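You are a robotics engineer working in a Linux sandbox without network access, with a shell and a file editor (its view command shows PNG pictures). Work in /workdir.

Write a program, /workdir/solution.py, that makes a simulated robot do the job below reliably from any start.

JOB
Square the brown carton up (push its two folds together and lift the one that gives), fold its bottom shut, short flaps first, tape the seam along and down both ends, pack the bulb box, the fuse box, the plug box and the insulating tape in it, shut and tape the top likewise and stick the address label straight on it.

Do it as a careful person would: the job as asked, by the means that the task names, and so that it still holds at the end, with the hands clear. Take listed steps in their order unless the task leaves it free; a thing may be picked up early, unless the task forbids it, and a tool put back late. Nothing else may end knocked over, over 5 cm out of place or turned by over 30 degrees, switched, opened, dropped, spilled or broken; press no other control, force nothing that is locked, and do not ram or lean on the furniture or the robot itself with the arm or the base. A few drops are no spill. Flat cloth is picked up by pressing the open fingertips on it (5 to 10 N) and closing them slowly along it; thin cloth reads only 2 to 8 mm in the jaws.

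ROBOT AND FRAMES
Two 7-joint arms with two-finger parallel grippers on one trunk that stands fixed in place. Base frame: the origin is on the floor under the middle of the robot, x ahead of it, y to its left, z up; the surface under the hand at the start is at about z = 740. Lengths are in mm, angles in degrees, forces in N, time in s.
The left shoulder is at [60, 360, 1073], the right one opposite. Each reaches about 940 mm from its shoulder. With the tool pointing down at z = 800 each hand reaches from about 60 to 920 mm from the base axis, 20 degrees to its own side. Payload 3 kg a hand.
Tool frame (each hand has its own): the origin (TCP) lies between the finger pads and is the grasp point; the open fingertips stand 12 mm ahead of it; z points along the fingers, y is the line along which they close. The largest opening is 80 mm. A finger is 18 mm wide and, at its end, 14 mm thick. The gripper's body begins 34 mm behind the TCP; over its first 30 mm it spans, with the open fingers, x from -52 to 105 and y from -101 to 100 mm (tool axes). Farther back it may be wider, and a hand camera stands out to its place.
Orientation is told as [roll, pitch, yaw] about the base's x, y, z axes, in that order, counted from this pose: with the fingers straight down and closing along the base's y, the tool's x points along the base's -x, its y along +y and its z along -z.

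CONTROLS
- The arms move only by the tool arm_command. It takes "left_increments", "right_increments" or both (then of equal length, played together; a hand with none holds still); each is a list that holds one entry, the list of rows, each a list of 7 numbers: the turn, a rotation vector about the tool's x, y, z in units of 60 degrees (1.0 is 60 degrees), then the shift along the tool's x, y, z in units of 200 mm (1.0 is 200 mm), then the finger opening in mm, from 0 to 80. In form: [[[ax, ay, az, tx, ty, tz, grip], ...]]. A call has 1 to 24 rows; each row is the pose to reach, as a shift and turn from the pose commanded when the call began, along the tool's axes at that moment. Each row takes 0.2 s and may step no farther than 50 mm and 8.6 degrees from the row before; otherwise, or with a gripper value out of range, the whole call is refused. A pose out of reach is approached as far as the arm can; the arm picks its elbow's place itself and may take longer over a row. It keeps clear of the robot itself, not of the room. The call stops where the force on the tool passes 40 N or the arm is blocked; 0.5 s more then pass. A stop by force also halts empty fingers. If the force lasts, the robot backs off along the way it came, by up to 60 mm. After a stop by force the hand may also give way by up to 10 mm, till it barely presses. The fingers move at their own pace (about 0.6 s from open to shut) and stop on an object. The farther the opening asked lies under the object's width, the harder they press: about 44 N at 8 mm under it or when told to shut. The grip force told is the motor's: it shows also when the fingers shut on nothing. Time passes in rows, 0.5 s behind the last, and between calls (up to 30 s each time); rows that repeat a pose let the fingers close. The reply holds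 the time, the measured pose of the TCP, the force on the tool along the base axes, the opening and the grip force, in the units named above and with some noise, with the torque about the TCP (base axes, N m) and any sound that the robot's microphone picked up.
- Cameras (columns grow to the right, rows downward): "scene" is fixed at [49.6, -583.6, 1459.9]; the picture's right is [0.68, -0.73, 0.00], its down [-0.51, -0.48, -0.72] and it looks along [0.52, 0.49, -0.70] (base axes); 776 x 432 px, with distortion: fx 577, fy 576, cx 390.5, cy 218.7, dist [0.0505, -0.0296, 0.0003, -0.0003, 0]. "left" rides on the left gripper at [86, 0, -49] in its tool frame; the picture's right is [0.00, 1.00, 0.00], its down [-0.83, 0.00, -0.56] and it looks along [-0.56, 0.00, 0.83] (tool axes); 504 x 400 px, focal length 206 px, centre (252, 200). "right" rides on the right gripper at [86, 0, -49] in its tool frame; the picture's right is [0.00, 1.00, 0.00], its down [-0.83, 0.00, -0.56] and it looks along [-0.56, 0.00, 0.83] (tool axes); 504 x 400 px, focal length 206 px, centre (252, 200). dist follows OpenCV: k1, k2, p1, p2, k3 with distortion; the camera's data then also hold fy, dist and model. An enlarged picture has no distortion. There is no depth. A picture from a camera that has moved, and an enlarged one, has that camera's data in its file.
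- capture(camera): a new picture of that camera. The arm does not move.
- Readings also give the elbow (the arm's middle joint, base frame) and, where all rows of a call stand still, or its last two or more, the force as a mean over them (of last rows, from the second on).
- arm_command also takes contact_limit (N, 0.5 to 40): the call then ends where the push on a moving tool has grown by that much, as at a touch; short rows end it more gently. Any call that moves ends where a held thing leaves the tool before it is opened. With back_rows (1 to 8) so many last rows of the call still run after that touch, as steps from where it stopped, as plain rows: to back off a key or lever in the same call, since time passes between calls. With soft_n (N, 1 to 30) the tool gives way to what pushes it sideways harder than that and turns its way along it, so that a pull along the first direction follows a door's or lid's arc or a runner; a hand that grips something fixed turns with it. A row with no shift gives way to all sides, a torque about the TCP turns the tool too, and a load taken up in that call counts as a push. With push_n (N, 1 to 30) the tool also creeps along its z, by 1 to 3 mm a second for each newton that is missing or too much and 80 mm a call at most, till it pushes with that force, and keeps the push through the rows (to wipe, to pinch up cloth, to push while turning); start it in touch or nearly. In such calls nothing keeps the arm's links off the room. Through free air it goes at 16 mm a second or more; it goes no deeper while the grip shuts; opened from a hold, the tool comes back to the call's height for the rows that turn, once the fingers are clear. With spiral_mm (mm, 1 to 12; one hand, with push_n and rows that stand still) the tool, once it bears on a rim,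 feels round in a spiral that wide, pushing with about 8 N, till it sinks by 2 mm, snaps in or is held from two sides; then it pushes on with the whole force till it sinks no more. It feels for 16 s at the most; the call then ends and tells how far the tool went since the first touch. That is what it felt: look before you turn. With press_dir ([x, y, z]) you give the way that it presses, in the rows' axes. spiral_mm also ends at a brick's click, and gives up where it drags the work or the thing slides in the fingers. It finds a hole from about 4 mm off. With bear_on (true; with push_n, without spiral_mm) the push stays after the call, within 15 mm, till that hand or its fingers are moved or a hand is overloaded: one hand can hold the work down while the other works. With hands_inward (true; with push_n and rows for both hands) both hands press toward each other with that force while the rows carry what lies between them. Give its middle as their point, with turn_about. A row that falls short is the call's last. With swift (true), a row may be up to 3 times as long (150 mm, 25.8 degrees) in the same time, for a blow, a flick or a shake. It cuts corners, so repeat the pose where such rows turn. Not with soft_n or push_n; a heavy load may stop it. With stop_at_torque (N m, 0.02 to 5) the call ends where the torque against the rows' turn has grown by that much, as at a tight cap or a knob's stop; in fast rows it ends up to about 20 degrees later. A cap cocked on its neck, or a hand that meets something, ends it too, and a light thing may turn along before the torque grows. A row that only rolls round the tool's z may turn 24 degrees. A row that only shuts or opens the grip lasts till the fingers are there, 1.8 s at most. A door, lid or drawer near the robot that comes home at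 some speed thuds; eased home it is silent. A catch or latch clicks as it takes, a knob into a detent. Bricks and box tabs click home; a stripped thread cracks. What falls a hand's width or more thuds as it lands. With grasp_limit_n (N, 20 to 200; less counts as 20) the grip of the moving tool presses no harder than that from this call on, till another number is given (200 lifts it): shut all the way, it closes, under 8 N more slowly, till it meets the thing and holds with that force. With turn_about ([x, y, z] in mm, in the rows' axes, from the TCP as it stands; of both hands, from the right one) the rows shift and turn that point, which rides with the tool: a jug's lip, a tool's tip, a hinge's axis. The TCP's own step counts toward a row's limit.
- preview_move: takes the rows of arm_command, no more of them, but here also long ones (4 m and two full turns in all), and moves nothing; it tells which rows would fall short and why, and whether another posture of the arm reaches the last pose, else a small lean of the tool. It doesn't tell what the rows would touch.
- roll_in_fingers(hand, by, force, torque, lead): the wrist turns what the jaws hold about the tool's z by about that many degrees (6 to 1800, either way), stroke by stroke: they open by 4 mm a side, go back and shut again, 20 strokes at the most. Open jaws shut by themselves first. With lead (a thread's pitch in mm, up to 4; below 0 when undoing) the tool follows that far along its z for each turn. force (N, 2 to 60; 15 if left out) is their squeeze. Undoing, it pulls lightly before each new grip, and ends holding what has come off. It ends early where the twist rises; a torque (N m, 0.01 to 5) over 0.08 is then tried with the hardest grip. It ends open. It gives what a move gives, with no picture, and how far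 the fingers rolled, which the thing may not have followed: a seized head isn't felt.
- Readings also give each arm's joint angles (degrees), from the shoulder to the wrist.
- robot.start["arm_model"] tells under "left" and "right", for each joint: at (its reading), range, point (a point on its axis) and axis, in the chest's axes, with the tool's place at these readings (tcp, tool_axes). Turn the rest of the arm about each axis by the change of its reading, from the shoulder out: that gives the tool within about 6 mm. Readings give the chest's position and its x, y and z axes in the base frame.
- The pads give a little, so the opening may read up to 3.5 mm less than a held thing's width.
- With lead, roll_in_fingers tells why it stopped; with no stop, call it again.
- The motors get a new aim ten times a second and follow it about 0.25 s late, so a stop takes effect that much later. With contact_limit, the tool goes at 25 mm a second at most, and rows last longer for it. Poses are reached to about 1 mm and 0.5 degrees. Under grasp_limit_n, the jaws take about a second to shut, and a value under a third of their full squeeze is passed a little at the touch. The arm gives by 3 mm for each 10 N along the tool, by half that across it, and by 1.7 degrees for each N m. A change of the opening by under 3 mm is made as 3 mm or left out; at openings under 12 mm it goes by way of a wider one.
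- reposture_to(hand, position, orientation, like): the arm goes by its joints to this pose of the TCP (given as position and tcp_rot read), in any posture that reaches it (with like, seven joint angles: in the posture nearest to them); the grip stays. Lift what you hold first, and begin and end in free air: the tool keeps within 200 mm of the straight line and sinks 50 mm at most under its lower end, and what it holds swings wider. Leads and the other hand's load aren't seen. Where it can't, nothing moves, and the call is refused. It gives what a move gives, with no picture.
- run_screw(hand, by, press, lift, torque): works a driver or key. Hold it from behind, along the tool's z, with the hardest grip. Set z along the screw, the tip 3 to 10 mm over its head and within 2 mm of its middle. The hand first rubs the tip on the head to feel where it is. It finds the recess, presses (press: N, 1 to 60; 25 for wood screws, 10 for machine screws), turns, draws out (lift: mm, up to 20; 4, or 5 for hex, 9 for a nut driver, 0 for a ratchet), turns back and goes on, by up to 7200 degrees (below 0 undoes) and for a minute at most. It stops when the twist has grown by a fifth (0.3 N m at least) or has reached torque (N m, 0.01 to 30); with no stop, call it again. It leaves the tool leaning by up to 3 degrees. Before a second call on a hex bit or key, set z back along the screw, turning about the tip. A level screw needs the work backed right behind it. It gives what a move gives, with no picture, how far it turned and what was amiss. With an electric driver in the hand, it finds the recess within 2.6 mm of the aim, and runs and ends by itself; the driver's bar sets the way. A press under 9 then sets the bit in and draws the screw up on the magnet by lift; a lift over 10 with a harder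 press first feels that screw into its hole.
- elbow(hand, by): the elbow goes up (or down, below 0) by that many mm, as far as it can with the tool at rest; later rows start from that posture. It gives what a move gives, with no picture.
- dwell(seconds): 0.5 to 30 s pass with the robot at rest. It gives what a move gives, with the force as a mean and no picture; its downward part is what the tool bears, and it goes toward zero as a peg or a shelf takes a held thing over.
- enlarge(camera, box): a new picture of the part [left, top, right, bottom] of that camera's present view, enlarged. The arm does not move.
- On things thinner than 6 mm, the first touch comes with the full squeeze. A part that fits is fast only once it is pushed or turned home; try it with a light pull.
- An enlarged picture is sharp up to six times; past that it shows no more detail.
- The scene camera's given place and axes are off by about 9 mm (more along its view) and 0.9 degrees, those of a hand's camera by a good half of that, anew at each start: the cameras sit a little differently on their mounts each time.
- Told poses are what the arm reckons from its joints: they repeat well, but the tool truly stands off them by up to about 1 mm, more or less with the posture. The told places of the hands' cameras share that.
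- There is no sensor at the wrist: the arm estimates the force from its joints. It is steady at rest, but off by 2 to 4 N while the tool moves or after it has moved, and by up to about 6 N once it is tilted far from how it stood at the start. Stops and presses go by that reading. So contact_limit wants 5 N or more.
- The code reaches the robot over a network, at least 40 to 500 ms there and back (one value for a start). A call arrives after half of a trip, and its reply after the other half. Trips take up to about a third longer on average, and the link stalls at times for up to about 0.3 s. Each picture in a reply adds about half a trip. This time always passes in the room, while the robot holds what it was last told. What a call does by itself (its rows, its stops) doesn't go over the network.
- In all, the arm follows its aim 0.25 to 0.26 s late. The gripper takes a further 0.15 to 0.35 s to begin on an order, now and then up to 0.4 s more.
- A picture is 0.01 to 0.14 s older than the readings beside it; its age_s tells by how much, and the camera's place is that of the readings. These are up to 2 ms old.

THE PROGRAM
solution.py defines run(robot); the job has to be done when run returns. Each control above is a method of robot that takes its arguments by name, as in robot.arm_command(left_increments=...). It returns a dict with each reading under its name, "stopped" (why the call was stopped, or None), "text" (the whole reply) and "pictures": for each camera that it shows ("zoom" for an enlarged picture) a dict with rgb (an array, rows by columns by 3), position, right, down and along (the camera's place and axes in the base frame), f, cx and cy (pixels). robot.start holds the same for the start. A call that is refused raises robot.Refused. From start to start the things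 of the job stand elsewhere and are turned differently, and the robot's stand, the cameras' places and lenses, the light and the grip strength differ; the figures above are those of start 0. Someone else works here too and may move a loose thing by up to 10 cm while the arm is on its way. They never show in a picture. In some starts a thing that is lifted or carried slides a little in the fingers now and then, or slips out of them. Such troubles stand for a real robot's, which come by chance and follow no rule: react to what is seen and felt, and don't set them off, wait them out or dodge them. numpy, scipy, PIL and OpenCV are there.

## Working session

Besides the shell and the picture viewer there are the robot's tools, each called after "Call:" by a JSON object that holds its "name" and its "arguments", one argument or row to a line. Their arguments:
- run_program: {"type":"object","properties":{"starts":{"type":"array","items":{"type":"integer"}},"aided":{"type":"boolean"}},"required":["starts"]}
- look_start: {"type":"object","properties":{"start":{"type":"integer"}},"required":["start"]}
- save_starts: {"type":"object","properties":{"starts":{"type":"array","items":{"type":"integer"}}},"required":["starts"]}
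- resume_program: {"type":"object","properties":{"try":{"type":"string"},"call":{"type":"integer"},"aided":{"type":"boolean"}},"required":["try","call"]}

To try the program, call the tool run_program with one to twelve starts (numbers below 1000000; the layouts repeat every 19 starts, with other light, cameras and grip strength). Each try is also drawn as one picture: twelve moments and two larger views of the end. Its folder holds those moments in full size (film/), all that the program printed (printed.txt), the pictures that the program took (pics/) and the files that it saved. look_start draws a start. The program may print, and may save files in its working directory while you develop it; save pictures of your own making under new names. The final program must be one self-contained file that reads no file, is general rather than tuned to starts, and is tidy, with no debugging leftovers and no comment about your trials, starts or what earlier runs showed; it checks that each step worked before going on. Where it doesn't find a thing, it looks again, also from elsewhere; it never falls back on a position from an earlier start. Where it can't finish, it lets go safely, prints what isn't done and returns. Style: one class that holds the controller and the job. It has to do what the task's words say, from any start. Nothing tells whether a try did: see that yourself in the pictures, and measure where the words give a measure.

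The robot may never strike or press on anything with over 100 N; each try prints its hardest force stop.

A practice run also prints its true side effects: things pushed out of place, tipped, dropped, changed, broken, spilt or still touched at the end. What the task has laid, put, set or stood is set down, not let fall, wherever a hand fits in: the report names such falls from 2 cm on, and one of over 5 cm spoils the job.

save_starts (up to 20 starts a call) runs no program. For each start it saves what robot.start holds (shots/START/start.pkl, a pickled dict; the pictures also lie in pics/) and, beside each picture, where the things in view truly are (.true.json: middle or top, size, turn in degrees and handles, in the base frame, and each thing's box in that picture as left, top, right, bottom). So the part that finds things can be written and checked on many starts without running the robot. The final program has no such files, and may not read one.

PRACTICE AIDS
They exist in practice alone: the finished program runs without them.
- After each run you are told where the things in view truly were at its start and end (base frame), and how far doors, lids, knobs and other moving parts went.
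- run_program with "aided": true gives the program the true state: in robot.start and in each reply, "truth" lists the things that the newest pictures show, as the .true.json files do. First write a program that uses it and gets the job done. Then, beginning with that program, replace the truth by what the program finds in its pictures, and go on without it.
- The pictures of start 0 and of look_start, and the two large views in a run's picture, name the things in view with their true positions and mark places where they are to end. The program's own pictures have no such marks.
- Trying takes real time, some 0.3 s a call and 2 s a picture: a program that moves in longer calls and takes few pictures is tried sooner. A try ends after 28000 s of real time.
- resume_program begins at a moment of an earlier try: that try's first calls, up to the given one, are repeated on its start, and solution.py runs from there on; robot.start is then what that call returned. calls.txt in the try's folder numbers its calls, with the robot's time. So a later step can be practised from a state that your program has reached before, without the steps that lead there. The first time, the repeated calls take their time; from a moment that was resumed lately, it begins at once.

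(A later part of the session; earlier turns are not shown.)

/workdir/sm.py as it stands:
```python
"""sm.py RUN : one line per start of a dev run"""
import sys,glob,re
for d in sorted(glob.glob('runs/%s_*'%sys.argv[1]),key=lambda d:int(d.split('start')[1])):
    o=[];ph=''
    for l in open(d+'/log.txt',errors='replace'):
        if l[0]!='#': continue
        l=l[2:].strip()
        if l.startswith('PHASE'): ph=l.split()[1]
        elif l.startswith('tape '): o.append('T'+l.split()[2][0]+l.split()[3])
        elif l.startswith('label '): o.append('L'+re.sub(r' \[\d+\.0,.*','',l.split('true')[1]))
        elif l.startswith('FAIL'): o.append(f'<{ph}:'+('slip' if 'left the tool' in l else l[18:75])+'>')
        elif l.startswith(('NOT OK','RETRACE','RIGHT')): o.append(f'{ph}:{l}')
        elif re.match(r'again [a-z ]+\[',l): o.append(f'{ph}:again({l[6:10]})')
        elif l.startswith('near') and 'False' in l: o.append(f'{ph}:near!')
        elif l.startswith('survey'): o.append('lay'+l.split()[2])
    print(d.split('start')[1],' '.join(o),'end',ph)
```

Call:
{"name": "run_program", "arguments": {
  "starts": [78,79,80,82,84,86,88,90,91,92],
  "aided": true
}}

```text
start 78: the program ran to its end; ended at 1294 s after 630 calls; force stops 0; side effects: none; picture: runs/096_start78/film.png
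truly, at the start (base frame, mm): brown carton middle [506.0, -113.0, 742.0], turned -53.0 degrees; bulb box middle [365.0, 139.0, 760.0], turned -1.0 degrees; brown carton inside top [471.0, -140.0, 818.0], turned -53.0 degrees; fuse box middle [394.0, 218.0, 752.0], turned 35.0 degrees; plug box middle [495.0, 236.0, 760.0], turned 6.0 degrees; insulating tape middle [486.0, 127.0, 749.0], turned -88.0 degrees; address label middle [608.0, 143.0, 815.0], turned -88.0 degrees; brown carton left wall middle [485.0, -85.0, 748.0], turned to 2.0 degrees (shut 90.0, open 0.0); brown carton back wall middle [597.0, -232.0, 751.0], turned to 178.0 degrees (shut 90.0, open 0.0); label feeder middle [634.0, 144.0, 777.0], turned -88.0 degrees; brown carton left top flap middle [552.0, -33.0, 748.0], turned to 0.0 degrees (shut 90.0, open 0.0); brown carton front top flap middle [577.0, -59.0, 742.0], turned to 0.0 degrees (shut 90.0, open 0.0); brown carton left bottom flap middle [417.0, -136.0, 748.0], turned to 0.0 degrees (shut 90.0, open 0.0); brown carton front bottom flap middle [436.0, -166.0, 742.0], turned to 0.0 degrees (shut 90.0, open 0.0); brown carton back top flap middle [668.0, -178.0, 751.0], turned to 0.0 degrees (shut 90.0, open 0.0); brown carton back bottom flap middle [526.0, -286.0, 751.0], turned to 0.0 degrees (shut 90.0, open 0.0)
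truly, at the end (base frame, mm): brown carton middle [524.0, -93.0, 792.0], turned 29.0 degrees; bulb box middle [580.0, -184.0, 764.0], turned -61.0 degrees; fuse box middle [581.0, -187.0, 796.0], turned -60.0 degrees; plug box middle [543.0, -118.0, 763.0], turned 30.0 degrees; insulating tape middle [545.0, -122.0, 793.0], turned 30.0 degrees; address label middle [548.0, -125.0, 845.0], turned -60.0 degrees; red tape gun middle [503.0, -453.0, 769.0], turned 16.0 degrees
truly, parts that move: brown carton left wall turns from 90 (shut) to 0 (open) degrees: 2 at the start, 2 to 134.2 on the way, 87.8 at the end; brown carton back wall turns from 90 (shut) to 0 (open) degrees: 178 at the start, 45.8 to 178 on the way, 92.2 at the end; brown carton left top flap turns from 90 (shut) to 0 (open) degrees: 0 at the start, 0 to 146.9 on the way, 90 at the end; brown carton front top flap turns from 90 (shut) to 0 (open) degrees: 0 at the start, -88.7 to 90.3 on the way, 90.3 at the end; brown carton left bottom flap turns from 90 (shut) to 0 (open) degrees: 0 at the start, 0 to 150 on the way, 89.7 at the end; brown carton front bottom flap turns from 90 (shut) to 0 (open) degrees: 0 at the start, 0 to 90.3 on the way, 90 at the end; brown carton back top flap turns from 90 (shut) to 0 (open) degrees: 0 at the start, -87.9 to 90.3 on the way, 90.2 at the end; brown carton back bottom flap turns from 90 (shut) to 0 (open) degrees: 0 at the start, -0.1 to 90.3 on the way, 90 at the end

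start 79: the program ran to its end; ended at 1517 s after 762 calls; force stops 1, the hardest at 50 N; side effects: none; picture: runs/096_start79/film.png
truly, at the start (base frame, mm): brown carton middle [533.0, -130.0, 742.0], turned -90.0 degrees; bulb box middle [385.0, 41.0, 760.0], turned 112.0 degrees; brown carton inside top [488.0, -130.0, 818.0], turned -90.0 degrees; fuse box middle [397.0, 190.0, 752.0], turned -20.0 degrees; plug box middle [570.0, 162.0, 760.0], turned 89.0 degrees; insulating tape middle [552.0, 32.0, 749.0], turned -89.0 degrees; address label middle [658.0, 125.0, 815.0], turned -90.0 degrees; label feeder middle [684.0, 125.0, 777.0], turned -90.0 degrees; brown carton back wall middle [533.0, -280.0, 751.0], turned to 178.0 degrees (shut 90.0, open 0.0); brown carton back top flap middle [622.0, -280.0, 751.0], turned to 0.0 degrees (shut 90.0, open 0.0); brown carton right wall middle [533.0, -315.0, 744.0], turned to 2.0 degrees (shut 90.0, open 0.0); brown carton right top flap middle [618.0, -315.0, 744.0], turned to -0.0 degrees (shut 90.0, open 0.0); brown carton front top flap middle [622.0, -130.0, 742.0], turned to 0.0 degrees (shut 90.0, open 0.0); brown carton back bottom flap middle [444.0, -280.0, 751.0], turned to 0.0 degrees (shut 90.0, open 0.0); brown carton left wall middle [533.0, -95.0, 748.0], turned to 2.0 degrees (shut 90.0, open 0.0); brown carton left top flap middle [618.0, -95.0, 748.0], turned to 0.0 degrees (shut 90.0, open 0.0)
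truly, at the end (base frame, mm): brown carton middle [465.0, -130.0, 792.0], turned 40.0 degrees; bulb box middle [533.0, -207.0, 764.0], turned 130.0 degrees; brown carton inside top [514.0, -189.0, 748.0], turned 40.0 degrees; fuse box middle [534.0, -209.0, 796.0], turned -50.0 degrees; plug box middle [487.0, -152.0, 763.0], turned -141.0 degrees; insulating tape middle [487.0, -152.0, 793.0], turned 38.0 degrees; address label middle [494.0, -158.0, 845.0], turned -51.0 degrees; red tape gun middle [560.0, -531.0, 769.0], turned 10.0 degrees
truly, parts that move: brown carton back wall turns from 90 (shut) to 0 (open) degrees: 178 at the start, 45.8 to 178 on the way, 92.3 at the end; brown carton back top flap turns from 90 (shut) to 0 (open) degrees: 0 at the start, -88.2 to 90.3 on the way, 90.3 at the end; brown carton right wall turns from 90 (shut) to 0 (open) degrees: 2 at the start, 2 to 134.2 on the way, 87.7 at the end; brown carton right top flap turns from 90 (shut) to 0 (open) degrees: -0 at the start, -0 to 146.9 on the way, 90 at the end; brown carton front top flap turns from 90 (shut) to 0 (open) degrees: 0 at the start, -87.4 to 90.3 on the way, 90.3 at the end; brown carton back bottom flap turns from 90 (shut) to 0 (open) degrees: 0 at the start, -0.4 to 90.3 on the way, 90 at the end; brown carton left wall turns from 90 (shut) to 0 (open) degrees: 2 at the start, 2 to 134.2 on the way, 87.7 at the end; brown carton left top flap turns from 90 (shut) to 0 (open) degrees: 0 at the start, 0 to 148.4 on the way, 90 at the end
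Backing off: stopped in row 24 (right hand): the force on the tool passed its limit at 50 N (the readings are from after the stop); the commanded pose is now the measured one

start 80: the program ran to its end; ended at 1257 s after 632 calls; force stops 0; side effects: none; picture: runs/096_start80/film.png
truly, at the start (base frame, mm): brown carton middle [484.0, -167.0, 742.0], turned -72.0 degrees; bulb box middle [563.0, 40.0, 760.0], turned -148.0 degrees; brown carton inside top [441.0, -180.0, 818.0], turned -72.0 degrees; fuse box middle [430.0, 95.0, 752.0], turned -23.0 degrees; plug box middle [518.0, 166.0, 760.0], turned 86.0 degrees; insulating tape middle [663.0, -24.0, 749.0], turned -44.0 degrees; address label middle [665.0, 130.0, 815.0], turned -87.0 degrees; label feeder middle [691.0, 131.0, 777.0], turned -87.0 degrees; brown carton back wall middle [530.0, -309.0, 751.0], turned to 178.0 degrees (shut 90.0, open 0.0); brown carton back bottom flap middle [445.0, -336.0, 751.0], turned to 0.0 degrees (shut 90.0, open 0.0); brown carton back top flap middle [614.0, -282.0, 751.0], turned to 0.0 degrees (shut 90.0, open 0.0); brown carton right bottom flap middle [460.0, -369.0, 744.0], turned to -0.0 degrees (shut 90.0, open 0.0); brown carton left wall middle [473.0, -133.0, 748.0], turned to 2.0 degrees (shut 90.0, open 0.0); brown carton front bottom flap middle [399.0, -194.0, 742.0], turned to 0.0 degrees (shut 90.0, open 0.0); brown carton left bottom flap middle [392.0, -159.0, 748.0], turned to 0.0 degrees (shut 90.0, open 0.0); brown carton front top flap middle [568.0, -139.0, 742.0], turned to 0.0 degrees (shut 90.0, open 0.0)
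truly, at the end (base frame, mm): brown carton middle [451.0, -129.0, 792.0], turned 40.0 degrees; bulb box middle [518.0, -207.0, 764.0], turned 133.0 degrees; brown carton inside top [500.0, -188.0, 748.0], turned 40.0 degrees; fuse box middle [520.0, -209.0, 796.0], turned -48.0 degrees; plug box middle [470.0, -154.0, 763.0], turned -139.0 degrees; insulating tape middle [469.0, -154.0, 793.0], turned 29.0 degrees; address label middle [484.0, -154.0, 845.0], turned -50.0 degrees
truly, parts that move: brown carton back wall turns from 90 (shut) to 0 (open) degrees: 178 at the start, 46.1 to 178 on the way, 92.1 at the end; brown carton back bottom flap turns from 90 (shut) to 0 (open) degrees: 0 at the start, -0.1 to 90.4 on the way, 90 at the end; brown carton back top flap turns from 90 (shut) to 0 (open) degrees: 0 at the start, -87.5 to 90.3 on the way, 90.2 at the end; brown carton right bottom flap turns from 90 (shut) to 0 (open) degrees: -0 at the start, -0 to 147.5 on the way, 89.7 at the end; brown carton left wall turns from 90 (shut) to 0 (open) degrees: 2 at the start, 2 to 133.9 on the way, 87.9 at the end; brown carton front bottom flap turns from 90 (shut) to 0 (open) degrees: 0 at the start, 0 to 90.3 on the way, 90 at the end; brown carton left bottom flap turns from 90 (shut) to 0 (open) degrees: 0 at the start, 0 to 149.5 on the way, 89.7 at the end; brown carton front top flap turns from 90 (shut) to 0 (open) degrees: 0 at the start, -87.2 to 90.3 on the way, 90.3 at the end

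start 82: the program ran to its end; ended at 1411 s after 633 calls; force stops 0; side effects: none; picture: runs/096_start82/film.png
truly, at the start (base frame, mm): brown carton middle [387.0, -90.0, 742.0], turned -94.0 degrees; bulb box middle [397.0, 98.0, 760.0], turned 47.0 degrees; brown carton inside top [343.0, -87.0, 818.0], turned -94.0 degrees; fuse box middle [360.0, 204.0, 752.0], turned 7.0 degrees; plug box middle [449.0, 198.0, 760.0], turned 91.0 degrees; insulating tape middle [556.0, 58.0, 749.0], turned -54.0 degrees; address label middle [544.0, 194.0, 815.0], turned -80.0 degrees; label feeder middle [570.0, 199.0, 777.0], turned -80.0 degrees; box file middle [813.0, 165.0, 890.0], turned -88.0 degrees; carton leaflet middle [786.0, -145.0, 873.0], turned -94.0 degrees; brown carton front top flap middle [476.0, -97.0, 742.0], turned to 0.0 degrees (shut 90.0, open 0.0); brown carton left top flap middle [474.0, -62.0, 748.0], turned to 0.0 degrees (shut 90.0, open 0.0); brown carton back top flap middle [464.0, -247.0, 751.0], turned to 0.0 degrees (shut 90.0, open 0.0); brown carton left wall middle [390.0, -55.0, 748.0], turned to 2.0 degrees (shut 90.0, open 0.0); brown carton back wall middle [376.0, -240.0, 751.0], turned to 178.0 degrees (shut 90.0, open 0.0); brown carton left bottom flap middle [305.0, -49.0, 748.0], turned to 0.0 degrees (shut 90.0, open 0.0)
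truly, at the end (base frame, mm): brown carton middle [439.0, -136.0, 792.0], turned 40.0 degrees; bulb box middle [511.0, -215.0, 764.0], turned 130.0 degrees; fuse box middle [513.0, -217.0, 796.0], turned -50.0 degrees; plug box middle [464.0, -160.0, 763.0], turned -139.0 degrees; insulating tape middle [466.0, -162.0, 793.0], turned -14.0 degrees; address label middle [474.0, -163.0, 845.0], turned -50.0 degrees; red tape gun middle [508.0, -483.0, 769.0], turned 8.0 degrees; brown carton left top flap middle [434.0, -239.0, 839.0], turned to 90.0 degrees (shut 90.0, open 0.0)
truly, parts that move: brown carton front top flap turns from 90 (shut) to 0 (open) degrees: 0 at the start, -86.4 to 90.3 on the way, 90.3 at the end; brown carton left top flap turns from 90 (shut) to 0 (open) degrees: 0 at the start, 0 to 148.4 on the way, 90 at the end; brown carton back top flap turns from 90 (shut) to 0 (open) degrees: 0 at the start, -87.8 to 90.3 on the way, 90.2 at the end; brown carton left wall turns from 90 (shut) to 0 (open) degrees: 2 at the start, 2 to 134 on the way, 87.5 at the end; brown carton back wall turns from 90 (shut) to 0 (open) degrees: 178 at the start, 46 to 178 on the way, 92.5 at the end; brown carton left bottom flap turns from 90 (shut) to 0 (open) degrees: 0 at the start, 0 to 149.2 on the way, 89.7 at the end; brown carton front bottom flap turns from 90 (shut) to 0 (open) degrees: 0 at the start, 0 to 90.3 on the way, 90 at the end; brown carton back bottom flap turns from 90 (shut) to 0 (open) degrees: 0 at the start, -0.1 to 90.3 on the way, 90 at the end

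start 84: the program ran to its end; ended at 1385 s after 636 calls; force stops 0; side effects: none; picture: runs/096_start84/film.png
truly, at the start (base frame, mm): brown carton middle [521.0, -150.0, 742.0], turned -77.0 degrees; bulb box middle [446.0, 64.0, 760.0], turned -59.0 degrees; brown carton inside top [478.0, -160.0, 818.0], turned -77.0 degrees; fuse box middle [413.0, 177.0, 752.0], turned -68.0 degrees; plug box middle [539.0, 159.0, 760.0], turned 160.0 degrees; insulating tape middle [549.0, 32.0, 749.0], turned -160.0 degrees; address label middle [661.0, 60.0, 815.0], turned -80.0 degrees; brown carton back wall middle [556.0, -296.0, 751.0], turned to 178.0 degrees (shut 90.0, open 0.0); brown carton back top flap middle [642.0, -275.0, 751.0], turned to 0.0 degrees (shut 90.0, open 0.0); brown carton right wall middle [564.0, -330.0, 744.0], turned to 2.0 degrees (shut 90.0, open 0.0); brown carton right top flap middle [646.0, -311.0, 744.0], turned to -0.0 degrees (shut 90.0, open 0.0); brown carton back bottom flap middle [469.0, -316.0, 751.0], turned to 0.0 degrees (shut 90.0, open 0.0); brown carton right bottom flap middle [481.0, -350.0, 744.0], turned to -0.0 degrees (shut 90.0, open 0.0); brown carton front top flap middle [607.0, -130.0, 742.0], turned to 0.0 degrees (shut 90.0, open 0.0); brown carton left wall middle [513.0, -116.0, 748.0], turned to 2.0 degrees (shut 90.0, open 0.0); brown carton left top flap middle [596.0, -96.0, 748.0], turned to 0.0 degrees (shut 90.0, open 0.0)
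truly, at the end (base frame, mm): brown carton middle [521.0, -96.0, 792.0], turned 30.0 degrees; bulb box middle [581.0, -187.0, 764.0], turned -60.0 degrees; brown carton inside top [559.0, -163.0, 748.0], turned 30.0 degrees; fuse box middle [583.0, -192.0, 796.0], turned -60.0 degrees; plug box middle [541.0, -121.0, 765.0], turned 28.0 degrees; insulating tape middle [541.0, -126.0, 795.0], turned -42.0 degrees; address label middle [545.0, -129.0, 845.0], turned -60.0 degrees; red tape gun middle [557.0, -523.0, 769.0], turned 15.0 degrees
truly, parts that move: brown carton back wall turns from 90 (shut) to 0 (open) degrees: 178 at the start, 46 to 178 on the way, 92.5 at the end; brown carton back top flap turns from 90 (shut) to 0 (open) degrees: 0 at the start, -88 to 90.3 on the way, 90.2 at the end; brown carton right wall turns from 90 (shut) to 0 (open) degrees: 2 at the start, 2 to 134 on the way, 87.5 at the end; brown carton right top flap turns from 90 (shut) to 0 (open) degrees: -0 at the start, -0 to 146.5 on the way, 90 at the end; brown carton back bottom flap turns from 90 (shut) to 0 (open) degrees: 0 at the start, -0.1 to 90.3 on the way, 90 at the end; brown carton right bottom flap turns from 90 (shut) to 0 (open) degrees: -0 at the start, -0 to 148.5 on the way, 89.7 at the end; brown carton front top flap turns from 90 (shut) to 0 (open) degrees: 0 at the start, -87.9 to 90.3 on the way, 90.3 at the end; brown carton left wall turns from 90 (shut) to 0 (open) degrees: 2 at the start, 2 to 134 on the way, 87.5 at the end

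start 86: the program ran to its end; ended at 1286 s after 634 calls; force stops 0; side effects: none; picture: runs/096_start86/film.png
truly, at the start (base frame, mm): brown carton middle [612.0, -172.0, 742.0], turned -101.0 degrees; bulb box middle [487.0, 34.0, 760.0], turned 12.0 degrees; brown carton inside top [568.0, -163.0, 818.0], turned -101.0 degrees; fuse box middle [443.0, 124.0, 752.0], turned -75.0 degrees; plug box middle [573.0, 118.0, 760.0], turned -128.0 degrees; insulating tape middle [587.0, 5.0, 749.0], turned 146.0 degrees; address label middle [708.0, 75.0, 815.0], turned -90.0 degrees; brown carton back wall middle [583.0, -319.0, 751.0], turned to 178.0 degrees (shut 90.0, open 0.0); brown carton back top flap middle [670.0, -336.0, 751.0], turned to 0.0 degrees (shut 90.0, open 0.0); brown carton right wall middle [576.0, -353.0, 744.0], turned to 2.0 degrees (shut 90.0, open 0.0); brown carton right top flap middle [660.0, -370.0, 744.0], turned to -0.0 degrees (shut 90.0, open 0.0); brown carton back bottom flap middle [496.0, -302.0, 751.0], turned to 0.0 degrees (shut 90.0, open 0.0); brown carton right bottom flap middle [493.0, -337.0, 744.0], turned to -0.0 degrees (shut 90.0, open 0.0); brown carton front top flap middle [699.0, -189.0, 742.0], turned to 0.0 degrees (shut 90.0, open 0.0); label feeder middle [734.0, 75.0, 777.0], turned -90.0 degrees; brown carton left wall middle [619.0, -137.0, 748.0], turned to 2.0 degrees (shut 90.0, open 0.0)
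truly, at the end (base frame, mm): brown carton middle [522.0, -123.0, 792.0], turned 29.0 degrees; bulb box middle [580.0, -216.0, 764.0], turned -61.0 degrees; brown carton inside top [560.0, -190.0, 748.0], turned 29.0 degrees; fuse box middle [581.0, -221.0, 796.0], turned -61.0 degrees; plug box middle [543.0, -153.0, 763.0], turned 29.0 degrees; insulating tape middle [543.0, -155.0, 793.0], turned -65.0 degrees; address label middle [546.0, -156.0, 845.0], turned -60.0 degrees
truly, parts that move: brown carton back wall turns from 90 (shut) to 0 (open) degrees: 178 at the start, 46.1 to 178 on the way, 92 at the end; brown carton back top flap turns from 90 (shut) to 0 (open) degrees: 0 at the start, -87.9 to 90.2 on the way, 90.2 at the end; brown carton right wall turns from 90 (shut) to 0 (open) degrees: 2 at the start, 2 to 133.9 on the way, 88 at the end; brown carton right top flap turns from 90 (shut) to 0 (open) degrees: -0 at the start, -0 to 147.8 on the way, 90 at the end; brown carton back bottom flap turns from 90 (shut) to 0 (open) degrees: 0 at the start, -0.1 to 90.3 on the way, 90 at the end; brown carton right bottom flap turns from 90 (shut) to 0 (open) degrees: -0 at the start, -0 to 148.8 on the way, 89.7 at the end; brown carton front top flap turns from 90 (shut) to 0 (open) degrees: 0 at the start, -87 to 90.3 on the way, 90.3 at the end; brown carton left wall turns from 90 (shut) to 0 (open) degrees: 2 at the start, 2 to 133.9 on the way, 88 at the end

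start 88: the program ran to its end; ended at 1294 s after 637 calls; force stops 0; side effects: none; picture: runs/096_start88/film.png
truly, at the start (base frame, mm): brown carton middle [424.0, -189.0, 742.0], turned -104.0 degrees; bulb box middle [297.0, 30.0, 760.0], turned -114.0 degrees; brown carton inside top [381.0, -178.0, 818.0], turned -104.0 degrees; fuse box middle [392.0, 141.0, 752.0], turned 32.0 degrees; plug box middle [387.0, 53.0, 760.0], turned 161.0 degrees; insulating tape middle [622.0, -60.0, 749.0], turned -52.0 degrees; address label middle [575.0, 74.0, 815.0], turned -79.0 degrees; label feeder middle [601.0, 79.0, 777.0], turned -79.0 degrees; brown carton back top flap middle [475.0, -355.0, 751.0], turned to 0.0 degrees (shut 90.0, open 0.0); brown carton front top flap middle [511.0, -210.0, 742.0], turned to 0.0 degrees (shut 90.0, open 0.0); brown carton left top flap middle [515.0, -175.0, 748.0], turned to 0.0 degrees (shut 90.0, open 0.0); carton leaflet middle [819.0, -229.0, 873.0], turned -93.0 degrees; brown carton back wall middle [389.0, -334.0, 751.0], turned to 178.0 degrees (shut 90.0, open 0.0); box file middle [813.0, 65.0, 890.0], turned -88.0 degrees; brown carton left wall middle [433.0, -154.0, 748.0], turned to 2.0 degrees (shut 90.0, open 0.0); red tape gun middle [515.0, -551.0, 769.0], turned 25.0 degrees
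truly, at the end (base frame, mm): brown carton middle [486.0, -186.0, 792.0], turned 30.0 degrees; bulb box middle [542.0, -277.0, 764.0], turned -61.0 degrees; brown carton inside top [524.0, -253.0, 748.0], turned 30.0 degrees; fuse box middle [542.0, -280.0, 796.0], turned 119.0 degrees; plug box middle [503.0, -210.0, 763.0], turned 29.0 degrees; insulating tape middle [504.0, -213.0, 793.0], turned -24.0 degrees; address label middle [512.0, -217.0, 845.0], turned -60.0 degrees; red tape gun middle [518.0, -549.0, 769.0], turned 27.0 degrees; brown carton left top flap middle [461.0, -288.0, 838.0], turned to 91.2 degrees (shut 90.0, open 0.0); brown carton left wall middle [429.0, -308.0, 792.0], turned to 88.6 degrees (shut 90.0, open 0.0)
truly, parts that move: brown carton back top flap turns from 90 (shut) to 0 (open) degrees: 0 at the start, -88.6 to 90.3 on the way, 90.2 at the end; brown carton front top flap turns from 90 (shut) to 0 (open) degrees: 0 at the start, -86.9 to 90.3 on the way, 90.3 at the end; brown carton left top flap turns from 90 (shut) to 0 (open) degrees: 0 at the start, 0 to 150.4 on the way, 91.2 at the end; brown carton back wall turns from 90 (shut) to 0 (open) degrees: 178 at the start, 45.9 to 178 on the way, 91.4 at the end; brown carton left wall turns from 90 (shut) to 0 (open) degrees: 2 at the start, 2 to 134.1 on the way, 88.6 at the end; brown carton back bottom flap turns from 90 (shut) to 0 (open) degrees: 0 at the start, -0.2 to 90.4 on the way, 90 at the end; brown carton front bottom flap turns from 90 (shut) to 0 (open) degrees: 0 at the start, 0 to 90.3 on the way, 90 at the end; brown carton left bottom flap turns from 90 (shut) to 0 (open) degrees: 0 at the start, 0 to 149 on the way, 89.7 at the end

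start 90: the program ran to its end; ended at 1358 s after 672 calls; force stops 0; side effects: none; picture: runs/096_start90/film.png
truly, at the start (base frame, mm): bulb box middle [343.0, 160.0, 760.0], turned -4.0 degrees; brown carton inside top [520.0, 24.0, 818.0], turned 177.0 degrees; fuse box middle [312.0, 276.0, 752.0], turned -47.0 degrees; plug box middle [444.0, 294.0, 760.0], turned -137.0 degrees; insulating tape middle [453.0, 160.0, 749.0], turned 90.0 degrees; address label middle [558.0, 225.0, 815.0], turned -90.0 degrees; brown carton left wall middle [553.0, -23.0, 748.0], turned to 2.0 degrees (shut 90.0, open 0.0); brown carton left top flap middle [548.0, -108.0, 748.0], turned to 0.0 degrees (shut 90.0, open 0.0); brown carton front top flap middle [513.0, -109.0, 742.0], turned to 0.0 degrees (shut 90.0, open 0.0); brown carton back wall middle [368.0, -12.0, 751.0], turned to 178.0 degrees (shut 90.0, open 0.0); brown carton back top flap middle [363.0, -101.0, 751.0], turned to 0.0 degrees (shut 90.0, open 0.0); brown carton left bottom flap middle [557.0, 62.0, 748.0], turned to 0.0 degrees (shut 90.0, open 0.0); brown carton front bottom flap middle [523.0, 68.0, 742.0], turned to 0.0 degrees (shut 90.0, open 0.0); label feeder middle [584.0, 225.0, 777.0], turned -90.0 degrees; brown carton back bottom flap middle [373.0, 76.0, 751.0], turned to 0.0 degrees (shut 90.0, open 0.0); brown carton right wall middle [333.0, -10.0, 744.0], turned to 2.0 degrees (shut 90.0, open 0.0)
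truly, at the end (base frame, mm): brown carton middle [438.0, -124.0, 792.0], turned 40.0 degrees; bulb box middle [507.0, -204.0, 764.0], turned -50.0 degrees; brown carton inside top [487.0, -183.0, 748.0], turned 40.0 degrees; fuse box middle [508.0, -205.0, 796.0], turned 130.0 degrees; plug box middle [462.0, -149.0, 763.0], turned 40.0 degrees; insulating tape middle [464.0, -152.0, 793.0], turned -143.0 degrees; address label middle [469.0, -151.0, 845.0], turned -50.0 degrees; red tape gun middle [453.0, -429.0, 769.0], turned 11.0 degrees
truly, parts that move: brown carton left wall turns from 90 (shut) to 0 (open) degrees: 2 at the start, 2 to 134.1 on the way, 87.9 at the end; brown carton left top flap turns from 90 (shut) to 0 (open) degrees: 0 at the start, 0 to 148.9 on the way, 90.2 at the end; brown carton front top flap turns from 90 (shut) to 0 (open) degrees: 0 at the start, -86.4 to 90.3 on the way, 90.3 at the end; brown carton back wall turns from 90 (shut) to 0 (open) degrees: 178 at the start, 45.9 to 178 on the way, 92.1 at the end; brown carton back top flap turns from 90 (shut) to 0 (open) degrees: 0 at the start, -87.9 to 90.3 on the way, 90.2 at the end; brown carton left bottom flap turns from 90 (shut) to 0 (open) degrees: 0 at the start, 0 to 149 on the way, 89.7 at the end; brown carton front bottom flap turns from 90 (shut) to 0 (open) degrees: 0 at the start, 0 to 90.3 on the way, 90 at the end; brown carton back bottom flap turns from 90 (shut) to 0 (open) degrees: 0 at the start, -0.1 to 90.3 on the way, 90 at the end

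start 91: the program ran to its end; ended at 1521 s after 649 calls; force stops 0; side effects: none; picture: runs/096_start91/film.png
truly, at the start (base frame, mm): brown carton middle [427.0, -180.0, 742.0], turned -83.0 degrees; bulb box middle [330.0, 7.0, 760.0], turned -36.0 degrees; brown carton inside top [383.0, -186.0, 818.0], turned -83.0 degrees; fuse box middle [395.0, 105.0, 752.0], turned -99.0 degrees; plug box middle [560.0, 116.0, 760.0], turned -168.0 degrees; insulating tape middle [430.0, 17.0, 749.0], turned 88.0 degrees; address label middle [575.0, -6.0, 815.0], turned -111.0 degrees; box file middle [813.0, 65.0, 890.0], turned -88.0 degrees; brown carton back top flap middle [533.0, -319.0, 751.0], turned to 0.0 degrees (shut 90.0, open 0.0); brown carton back wall middle [445.0, -329.0, 751.0], turned to 178.0 degrees (shut 90.0, open 0.0); brown carton front top flap middle [515.0, -170.0, 742.0], turned to 0.0 degrees (shut 90.0, open 0.0); brown carton left top flap middle [507.0, -135.0, 748.0], turned to 0.0 degrees (shut 90.0, open 0.0); brown carton back bottom flap middle [356.0, -340.0, 751.0], turned to 0.0 degrees (shut 90.0, open 0.0); label feeder middle [599.0, -15.0, 777.0], turned -111.0 degrees; brown carton left wall middle [423.0, -145.0, 748.0], turned to 2.0 degrees (shut 90.0, open 0.0); brown carton front bottom flap middle [339.0, -191.0, 742.0], turned to 0.0 degrees (shut 90.0, open 0.0)
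truly, at the end (base frame, mm): brown carton middle [546.0, -325.0, 792.0], turned -150.0 degrees; bulb box middle [492.0, -233.0, 764.0], turned 120.0 degrees; fuse box middle [490.0, -231.0, 796.0], turned 120.0 degrees; plug box middle [529.0, -297.0, 763.0], turned -152.0 degrees; insulating tape middle [528.0, -295.0, 793.0], turned 91.0 degrees; address label middle [491.0, -227.0, 845.0], turned -60.0 degrees; brown carton right top flap middle [441.0, -295.0, 839.0], turned to 90.0 degrees (shut 90.0, open 0.0); red tape gun middle [523.0, -575.0, 769.0], turned 12.0 degrees; brown carton right wall middle [409.0, -315.0, 792.0], turned to 88.1 degrees (shut 90.0, open 0.0); brown carton front top flap middle [527.0, -292.0, 843.0], turned to 90.2 degrees (shut 90.0, open 0.0)
truly, parts that move: brown carton back top flap turns from 90 (shut) to 0 (open) degrees: 0 at the start, -88.3 to 90.3 on the way, 90.3 at the end; brown carton back wall turns from 90 (shut) to 0 (open) degrees: 178 at the start, 46.2 to 178 on the way, 91.9 at the end; brown carton front top flap turns from 90 (shut) to 0 (open) degrees: 0 at the start, -87.1 to 90.3 on the way, 90.2 at the end; brown carton left top flap turns from 90 (shut) to 0 (open) degrees: 0 at the start, 0 to 148.1 on the way, 90 at the end; brown carton back bottom flap turns from 90 (shut) to 0 (open) degrees: 0 at the start, -0.2 to 90.4 on the way, 90 at the end; brown carton left wall turns from 90 (shut) to 0 (open) degrees: 2 at the start, 2 to 133.8 on the way, 88.1 at the end; brown carton front bottom flap turns from 90 (shut) to 0 (open) degrees: 0 at the start, 0 to 90.3 on the way, 90 at the end; brown carton left bottom flap turns from 90 (shut) to 0 (open) degrees: 0 at the start, 0 to 148.4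 on the way, 89.7 at the end

start 92: the program ran to its end; ended at 1377 s after 701 calls; force stops 0; side effects: none; picture: runs/096_start92/film.png
truly, at the start (base frame, mm): brown carton middle [476.0, -148.0, 742.0], turned -96.0 degrees; bulb box middle [393.0, 10.0, 760.0], turned -4.0 degrees; brown carton inside top [431.0, -143.0, 818.0], turned -96.0 degrees; fuse box middle [368.0, 87.0, 752.0], turned -72.0 degrees; plug box middle [477.0, 128.0, 760.0], turned 150.0 degrees; insulating tape middle [503.0, 10.0, 749.0], turned 90.0 degrees; address label middle [608.0, 75.0, 815.0], turned -90.0 degrees; brown carton back top flap middle [548.0, -307.0, 751.0], turned to 0.0 degrees (shut 90.0, open 0.0); brown carton back wall middle [459.0, -297.0, 751.0], turned to 178.0 degrees (shut 90.0, open 0.0); brown carton right top flap middle [540.0, -341.0, 744.0], turned to -0.0 degrees (shut 90.0, open 0.0); label feeder middle [634.0, 75.0, 777.0], turned -90.0 degrees; brown carton right wall middle [455.0, -332.0, 744.0], turned to 2.0 degrees (shut 90.0, open 0.0); box file middle [863.0, 65.0, 890.0], turned -88.0 degrees; brown carton back bottom flap middle [371.0, -287.0, 751.0], turned to 0.0 degrees (shut 90.0, open 0.0); brown carton right bottom flap middle [371.0, -323.0, 744.0], turned to -0.0 degrees (shut 90.0, open 0.0); brown carton front top flap middle [564.0, -158.0, 742.0], turned to 0.0 degrees (shut 90.0, open 0.0)
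truly, at the end (base frame, mm): brown carton middle [485.0, -194.0, 792.0], turned 30.0 degrees; bulb box middle [545.0, -284.0, 764.0], turned 120.0 degrees; brown carton inside top [524.0, -260.0, 748.0], turned 30.0 degrees; fuse box middle [546.0, -286.0, 796.0], turned -60.0 degrees; plug box middle [506.0, -219.0, 765.0], turned 29.0 degrees; insulating tape middle [507.0, -240.0, 794.0], turned -149.0 degrees; address label middle [514.0, -225.0, 845.0], turned -60.0 degrees; brown carton left top flap middle [462.0, -295.0, 839.0], turned to 89.9 degrees (shut 90.0, open 0.0); red tape gun middle [518.0, -577.0, 769.0], turned 10.0 degrees; brown carton left wall middle [429.0, -315.0, 792.0], turned to 87.9 degrees (shut 90.0, open 0.0); brown carton back top flap middle [548.0, -291.0, 843.0], turned to 90.2 degrees (shut 90.0, open 0.0)
truly, parts that move: brown carton back top flap turns from 90 (shut) to 0 (open) degrees: 0 at the start, -88.3 to 90.3 on the way, 90.2 at the end; brown carton back wall turns from 90 (shut) to 0 (open) degrees: 178 at the start, 45.9 to 178 on the way, 92.1 at the end; brown carton right top flap turns from 90 (shut) to 0 (open) degrees: -0 at the start, -0 to 146 on the way, 89.9 at the end; brown carton right wall turns from 90 (shut) to 0 (open) degrees: 2 at the start, 2 to 134.1 on the way, 87.9 at the end; brown carton back bottom flap turns from 90 (shut) to 0 (open) degrees: 0 at the start, 0 to 90.3 on the way, 90 at the end; brown carton right bottom flap turns from 90 (shut) to 0 (open) degrees: -0 at the start, -0 to 147.3 on the way, 89.7 at the end; brown carton front top flap turns from 90 (shut) to 0 (open) degrees: 0 at the start, -87.2 to 90.2 on the way, 90.2 at the end; brown carton front bottom flap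 turns from 90 (shut) to 0 (open) degrees: 0 at the start, 0 to 90.3 on the way, 90 at the end
Trouble: stopped in row 4 (right hand): the held thing left the tool; the commanded pose is now the measured one
```

```bash
cd /workdir; python3 sm.py 096
```

```text
78 lay2 TT3 TT3 TT3 TT3 L [2.2 36.4 0.5] end 20
79 lay3 TT3 TT2 5:NOT OK TT3 TT3 8:RETRACE 8:NOT OK TT3 TT3 L [2.9 37.5 -0.5] end 20
80 lay4 TT3 TT3 TT3 TT3 L [6.5 34.9 0.5] end 20
82 lay6 TT3 TT3 TT3 TT3 L [5.9 33.2 -0.1] end 20
84 lay8 TT3 TT3 TT3 TT3 L [0.7 36.6 0.1] end 20
86 lay10 TT3 TT3 TT3 TT3 L [2.6 35.9 0.5] end 20
88 lay12 TT3 TT3 TT3 TT3 L [5.9 37.2 -0.1] end 20
90 lay14 TT3 TT3 TT3 TT3 L [6 36.1 0.1] end 20
91 lay15 TT3 TT3 TT3 TT3 L [4.3 35.4 0.3] end 20
92 lay1 <5:slip> 5:again(tape) TT3 TT3 TT3 TT3 L [6.2 36 -0.2] end 20
```

```bash
cd /workdir && ls && wc -l src/*.py && diff -r src src_096 && echo same; cat mk.py
```

```text
base.py
d0.txt
d1.txt
dbg.py
dr.sh
dry
dry.py
dry2.py
dryall.txt
e1.py
e10.py
e11.py
e12.py
e13.py
e14.py
e15.py
e16.py
e2.py
e3.py
e4.py
e5.py
e6.py
e7.py
e8.py
e9.py
ed.py
extra.json
gapat.py
gun.py
jm.py
k1.py
k2.py
k3.py
k4.py
k5.py
kin.py
last.sh
lastlog.py
lay.py
lb.py
lg.py
mem.sh
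mk.py
mk.sh
mkworld.py
montage.py
mounts19.pkl
ortho.py
pics
pk.py
plan.py
pr.py
runs
shots
show.py
sm.py
smoke.py
solution.py
sq.py
src
src_072
src_074
src_076
src_077
src_088
src_090
src_094
src_096
start0
sv.py
t1.py
t10.py
t11.py
t12.py
t13.py
t14.py
t15.py
t16.py
t17.py
t18.py
t19.py
t2.py
t20.py
t21.py
t22.py
t23.py
t24.py
t25.py
t26.py
t27.py
t28.py
t29.py
t3.py
t30.py
t31.py
t32.py
t33.py
t34.py
t35.py
t36.py
t4.py
t5.py
t6.py
t7.py
t8.py
t9.py
top.py
tp.py
truth19.json
v
vt.py
world.py
x1.py
x10.py
x2.py
x3.py
x4.py
x5.py
x6.py
x7.py
x8.py
x9.py
   339 src/a_head.py
   364 src/b_motion.py
   239 src/c2_find.py
   220 src/c_vision.py
  1088 src/d_job.py
   148 src/dev.py
  2398 total
same
"""mk.py [final] [last=N] [n=PHASES] [from=RUNDIR:PHASE,...] [exp=file]"""
import sys,json,pickle,base64,glob
A=dict(a.split('=') if '=' in a else (a,1) for a in sys.argv[1:])
src=''.join(open('src/'+f+'.py').read() for f in('a_head','b_motion','c_vision','c2_find','d_job'))
if 'final' not in A:
    C={}
    if 'last' in A: C['last']=int(A['last'])
    if 'from' in A:
        C['many']=[]
        for x in A['from'].split(','):
            r,p=x.split(':'); d=sorted(glob.glob(f'runs/{r}*'),key=len)[0]; n,st=pickle.load(open(f'{d}/state{p}.pkl','rb'))
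            p=int(p)+(int(p)>5 and r<'078'); st['lies']['tape gun']={1:0,-1:180}.get(st['lies']['tape gun'],st['lies']['tape gun'])
            c=dict(first=int(p),call=n,state=base64.b64encode(pickle.dumps(st)).decode(),key=[float(v) for h in('left','right') for v in st['aim'][h][0]])
            if 'n' in A: c['last']=int(p)+int(A['n'])-1
            C['many'].append(c); print(d.split('/')[1],'call',n)
    X=json.load(open('truth19.json'))
    src+=f"\nCFG={C!r}\nGUNS={ {int(k):v['red tape gun']['centre'][:2] for k,v in X.items()}!r}\n"+open('src/dev.py').read()
    if 'exp' in A: src+=open(A['exp']).read()
compile(src,'solution.py','exec'); open('solution.py','w').write(src)
```

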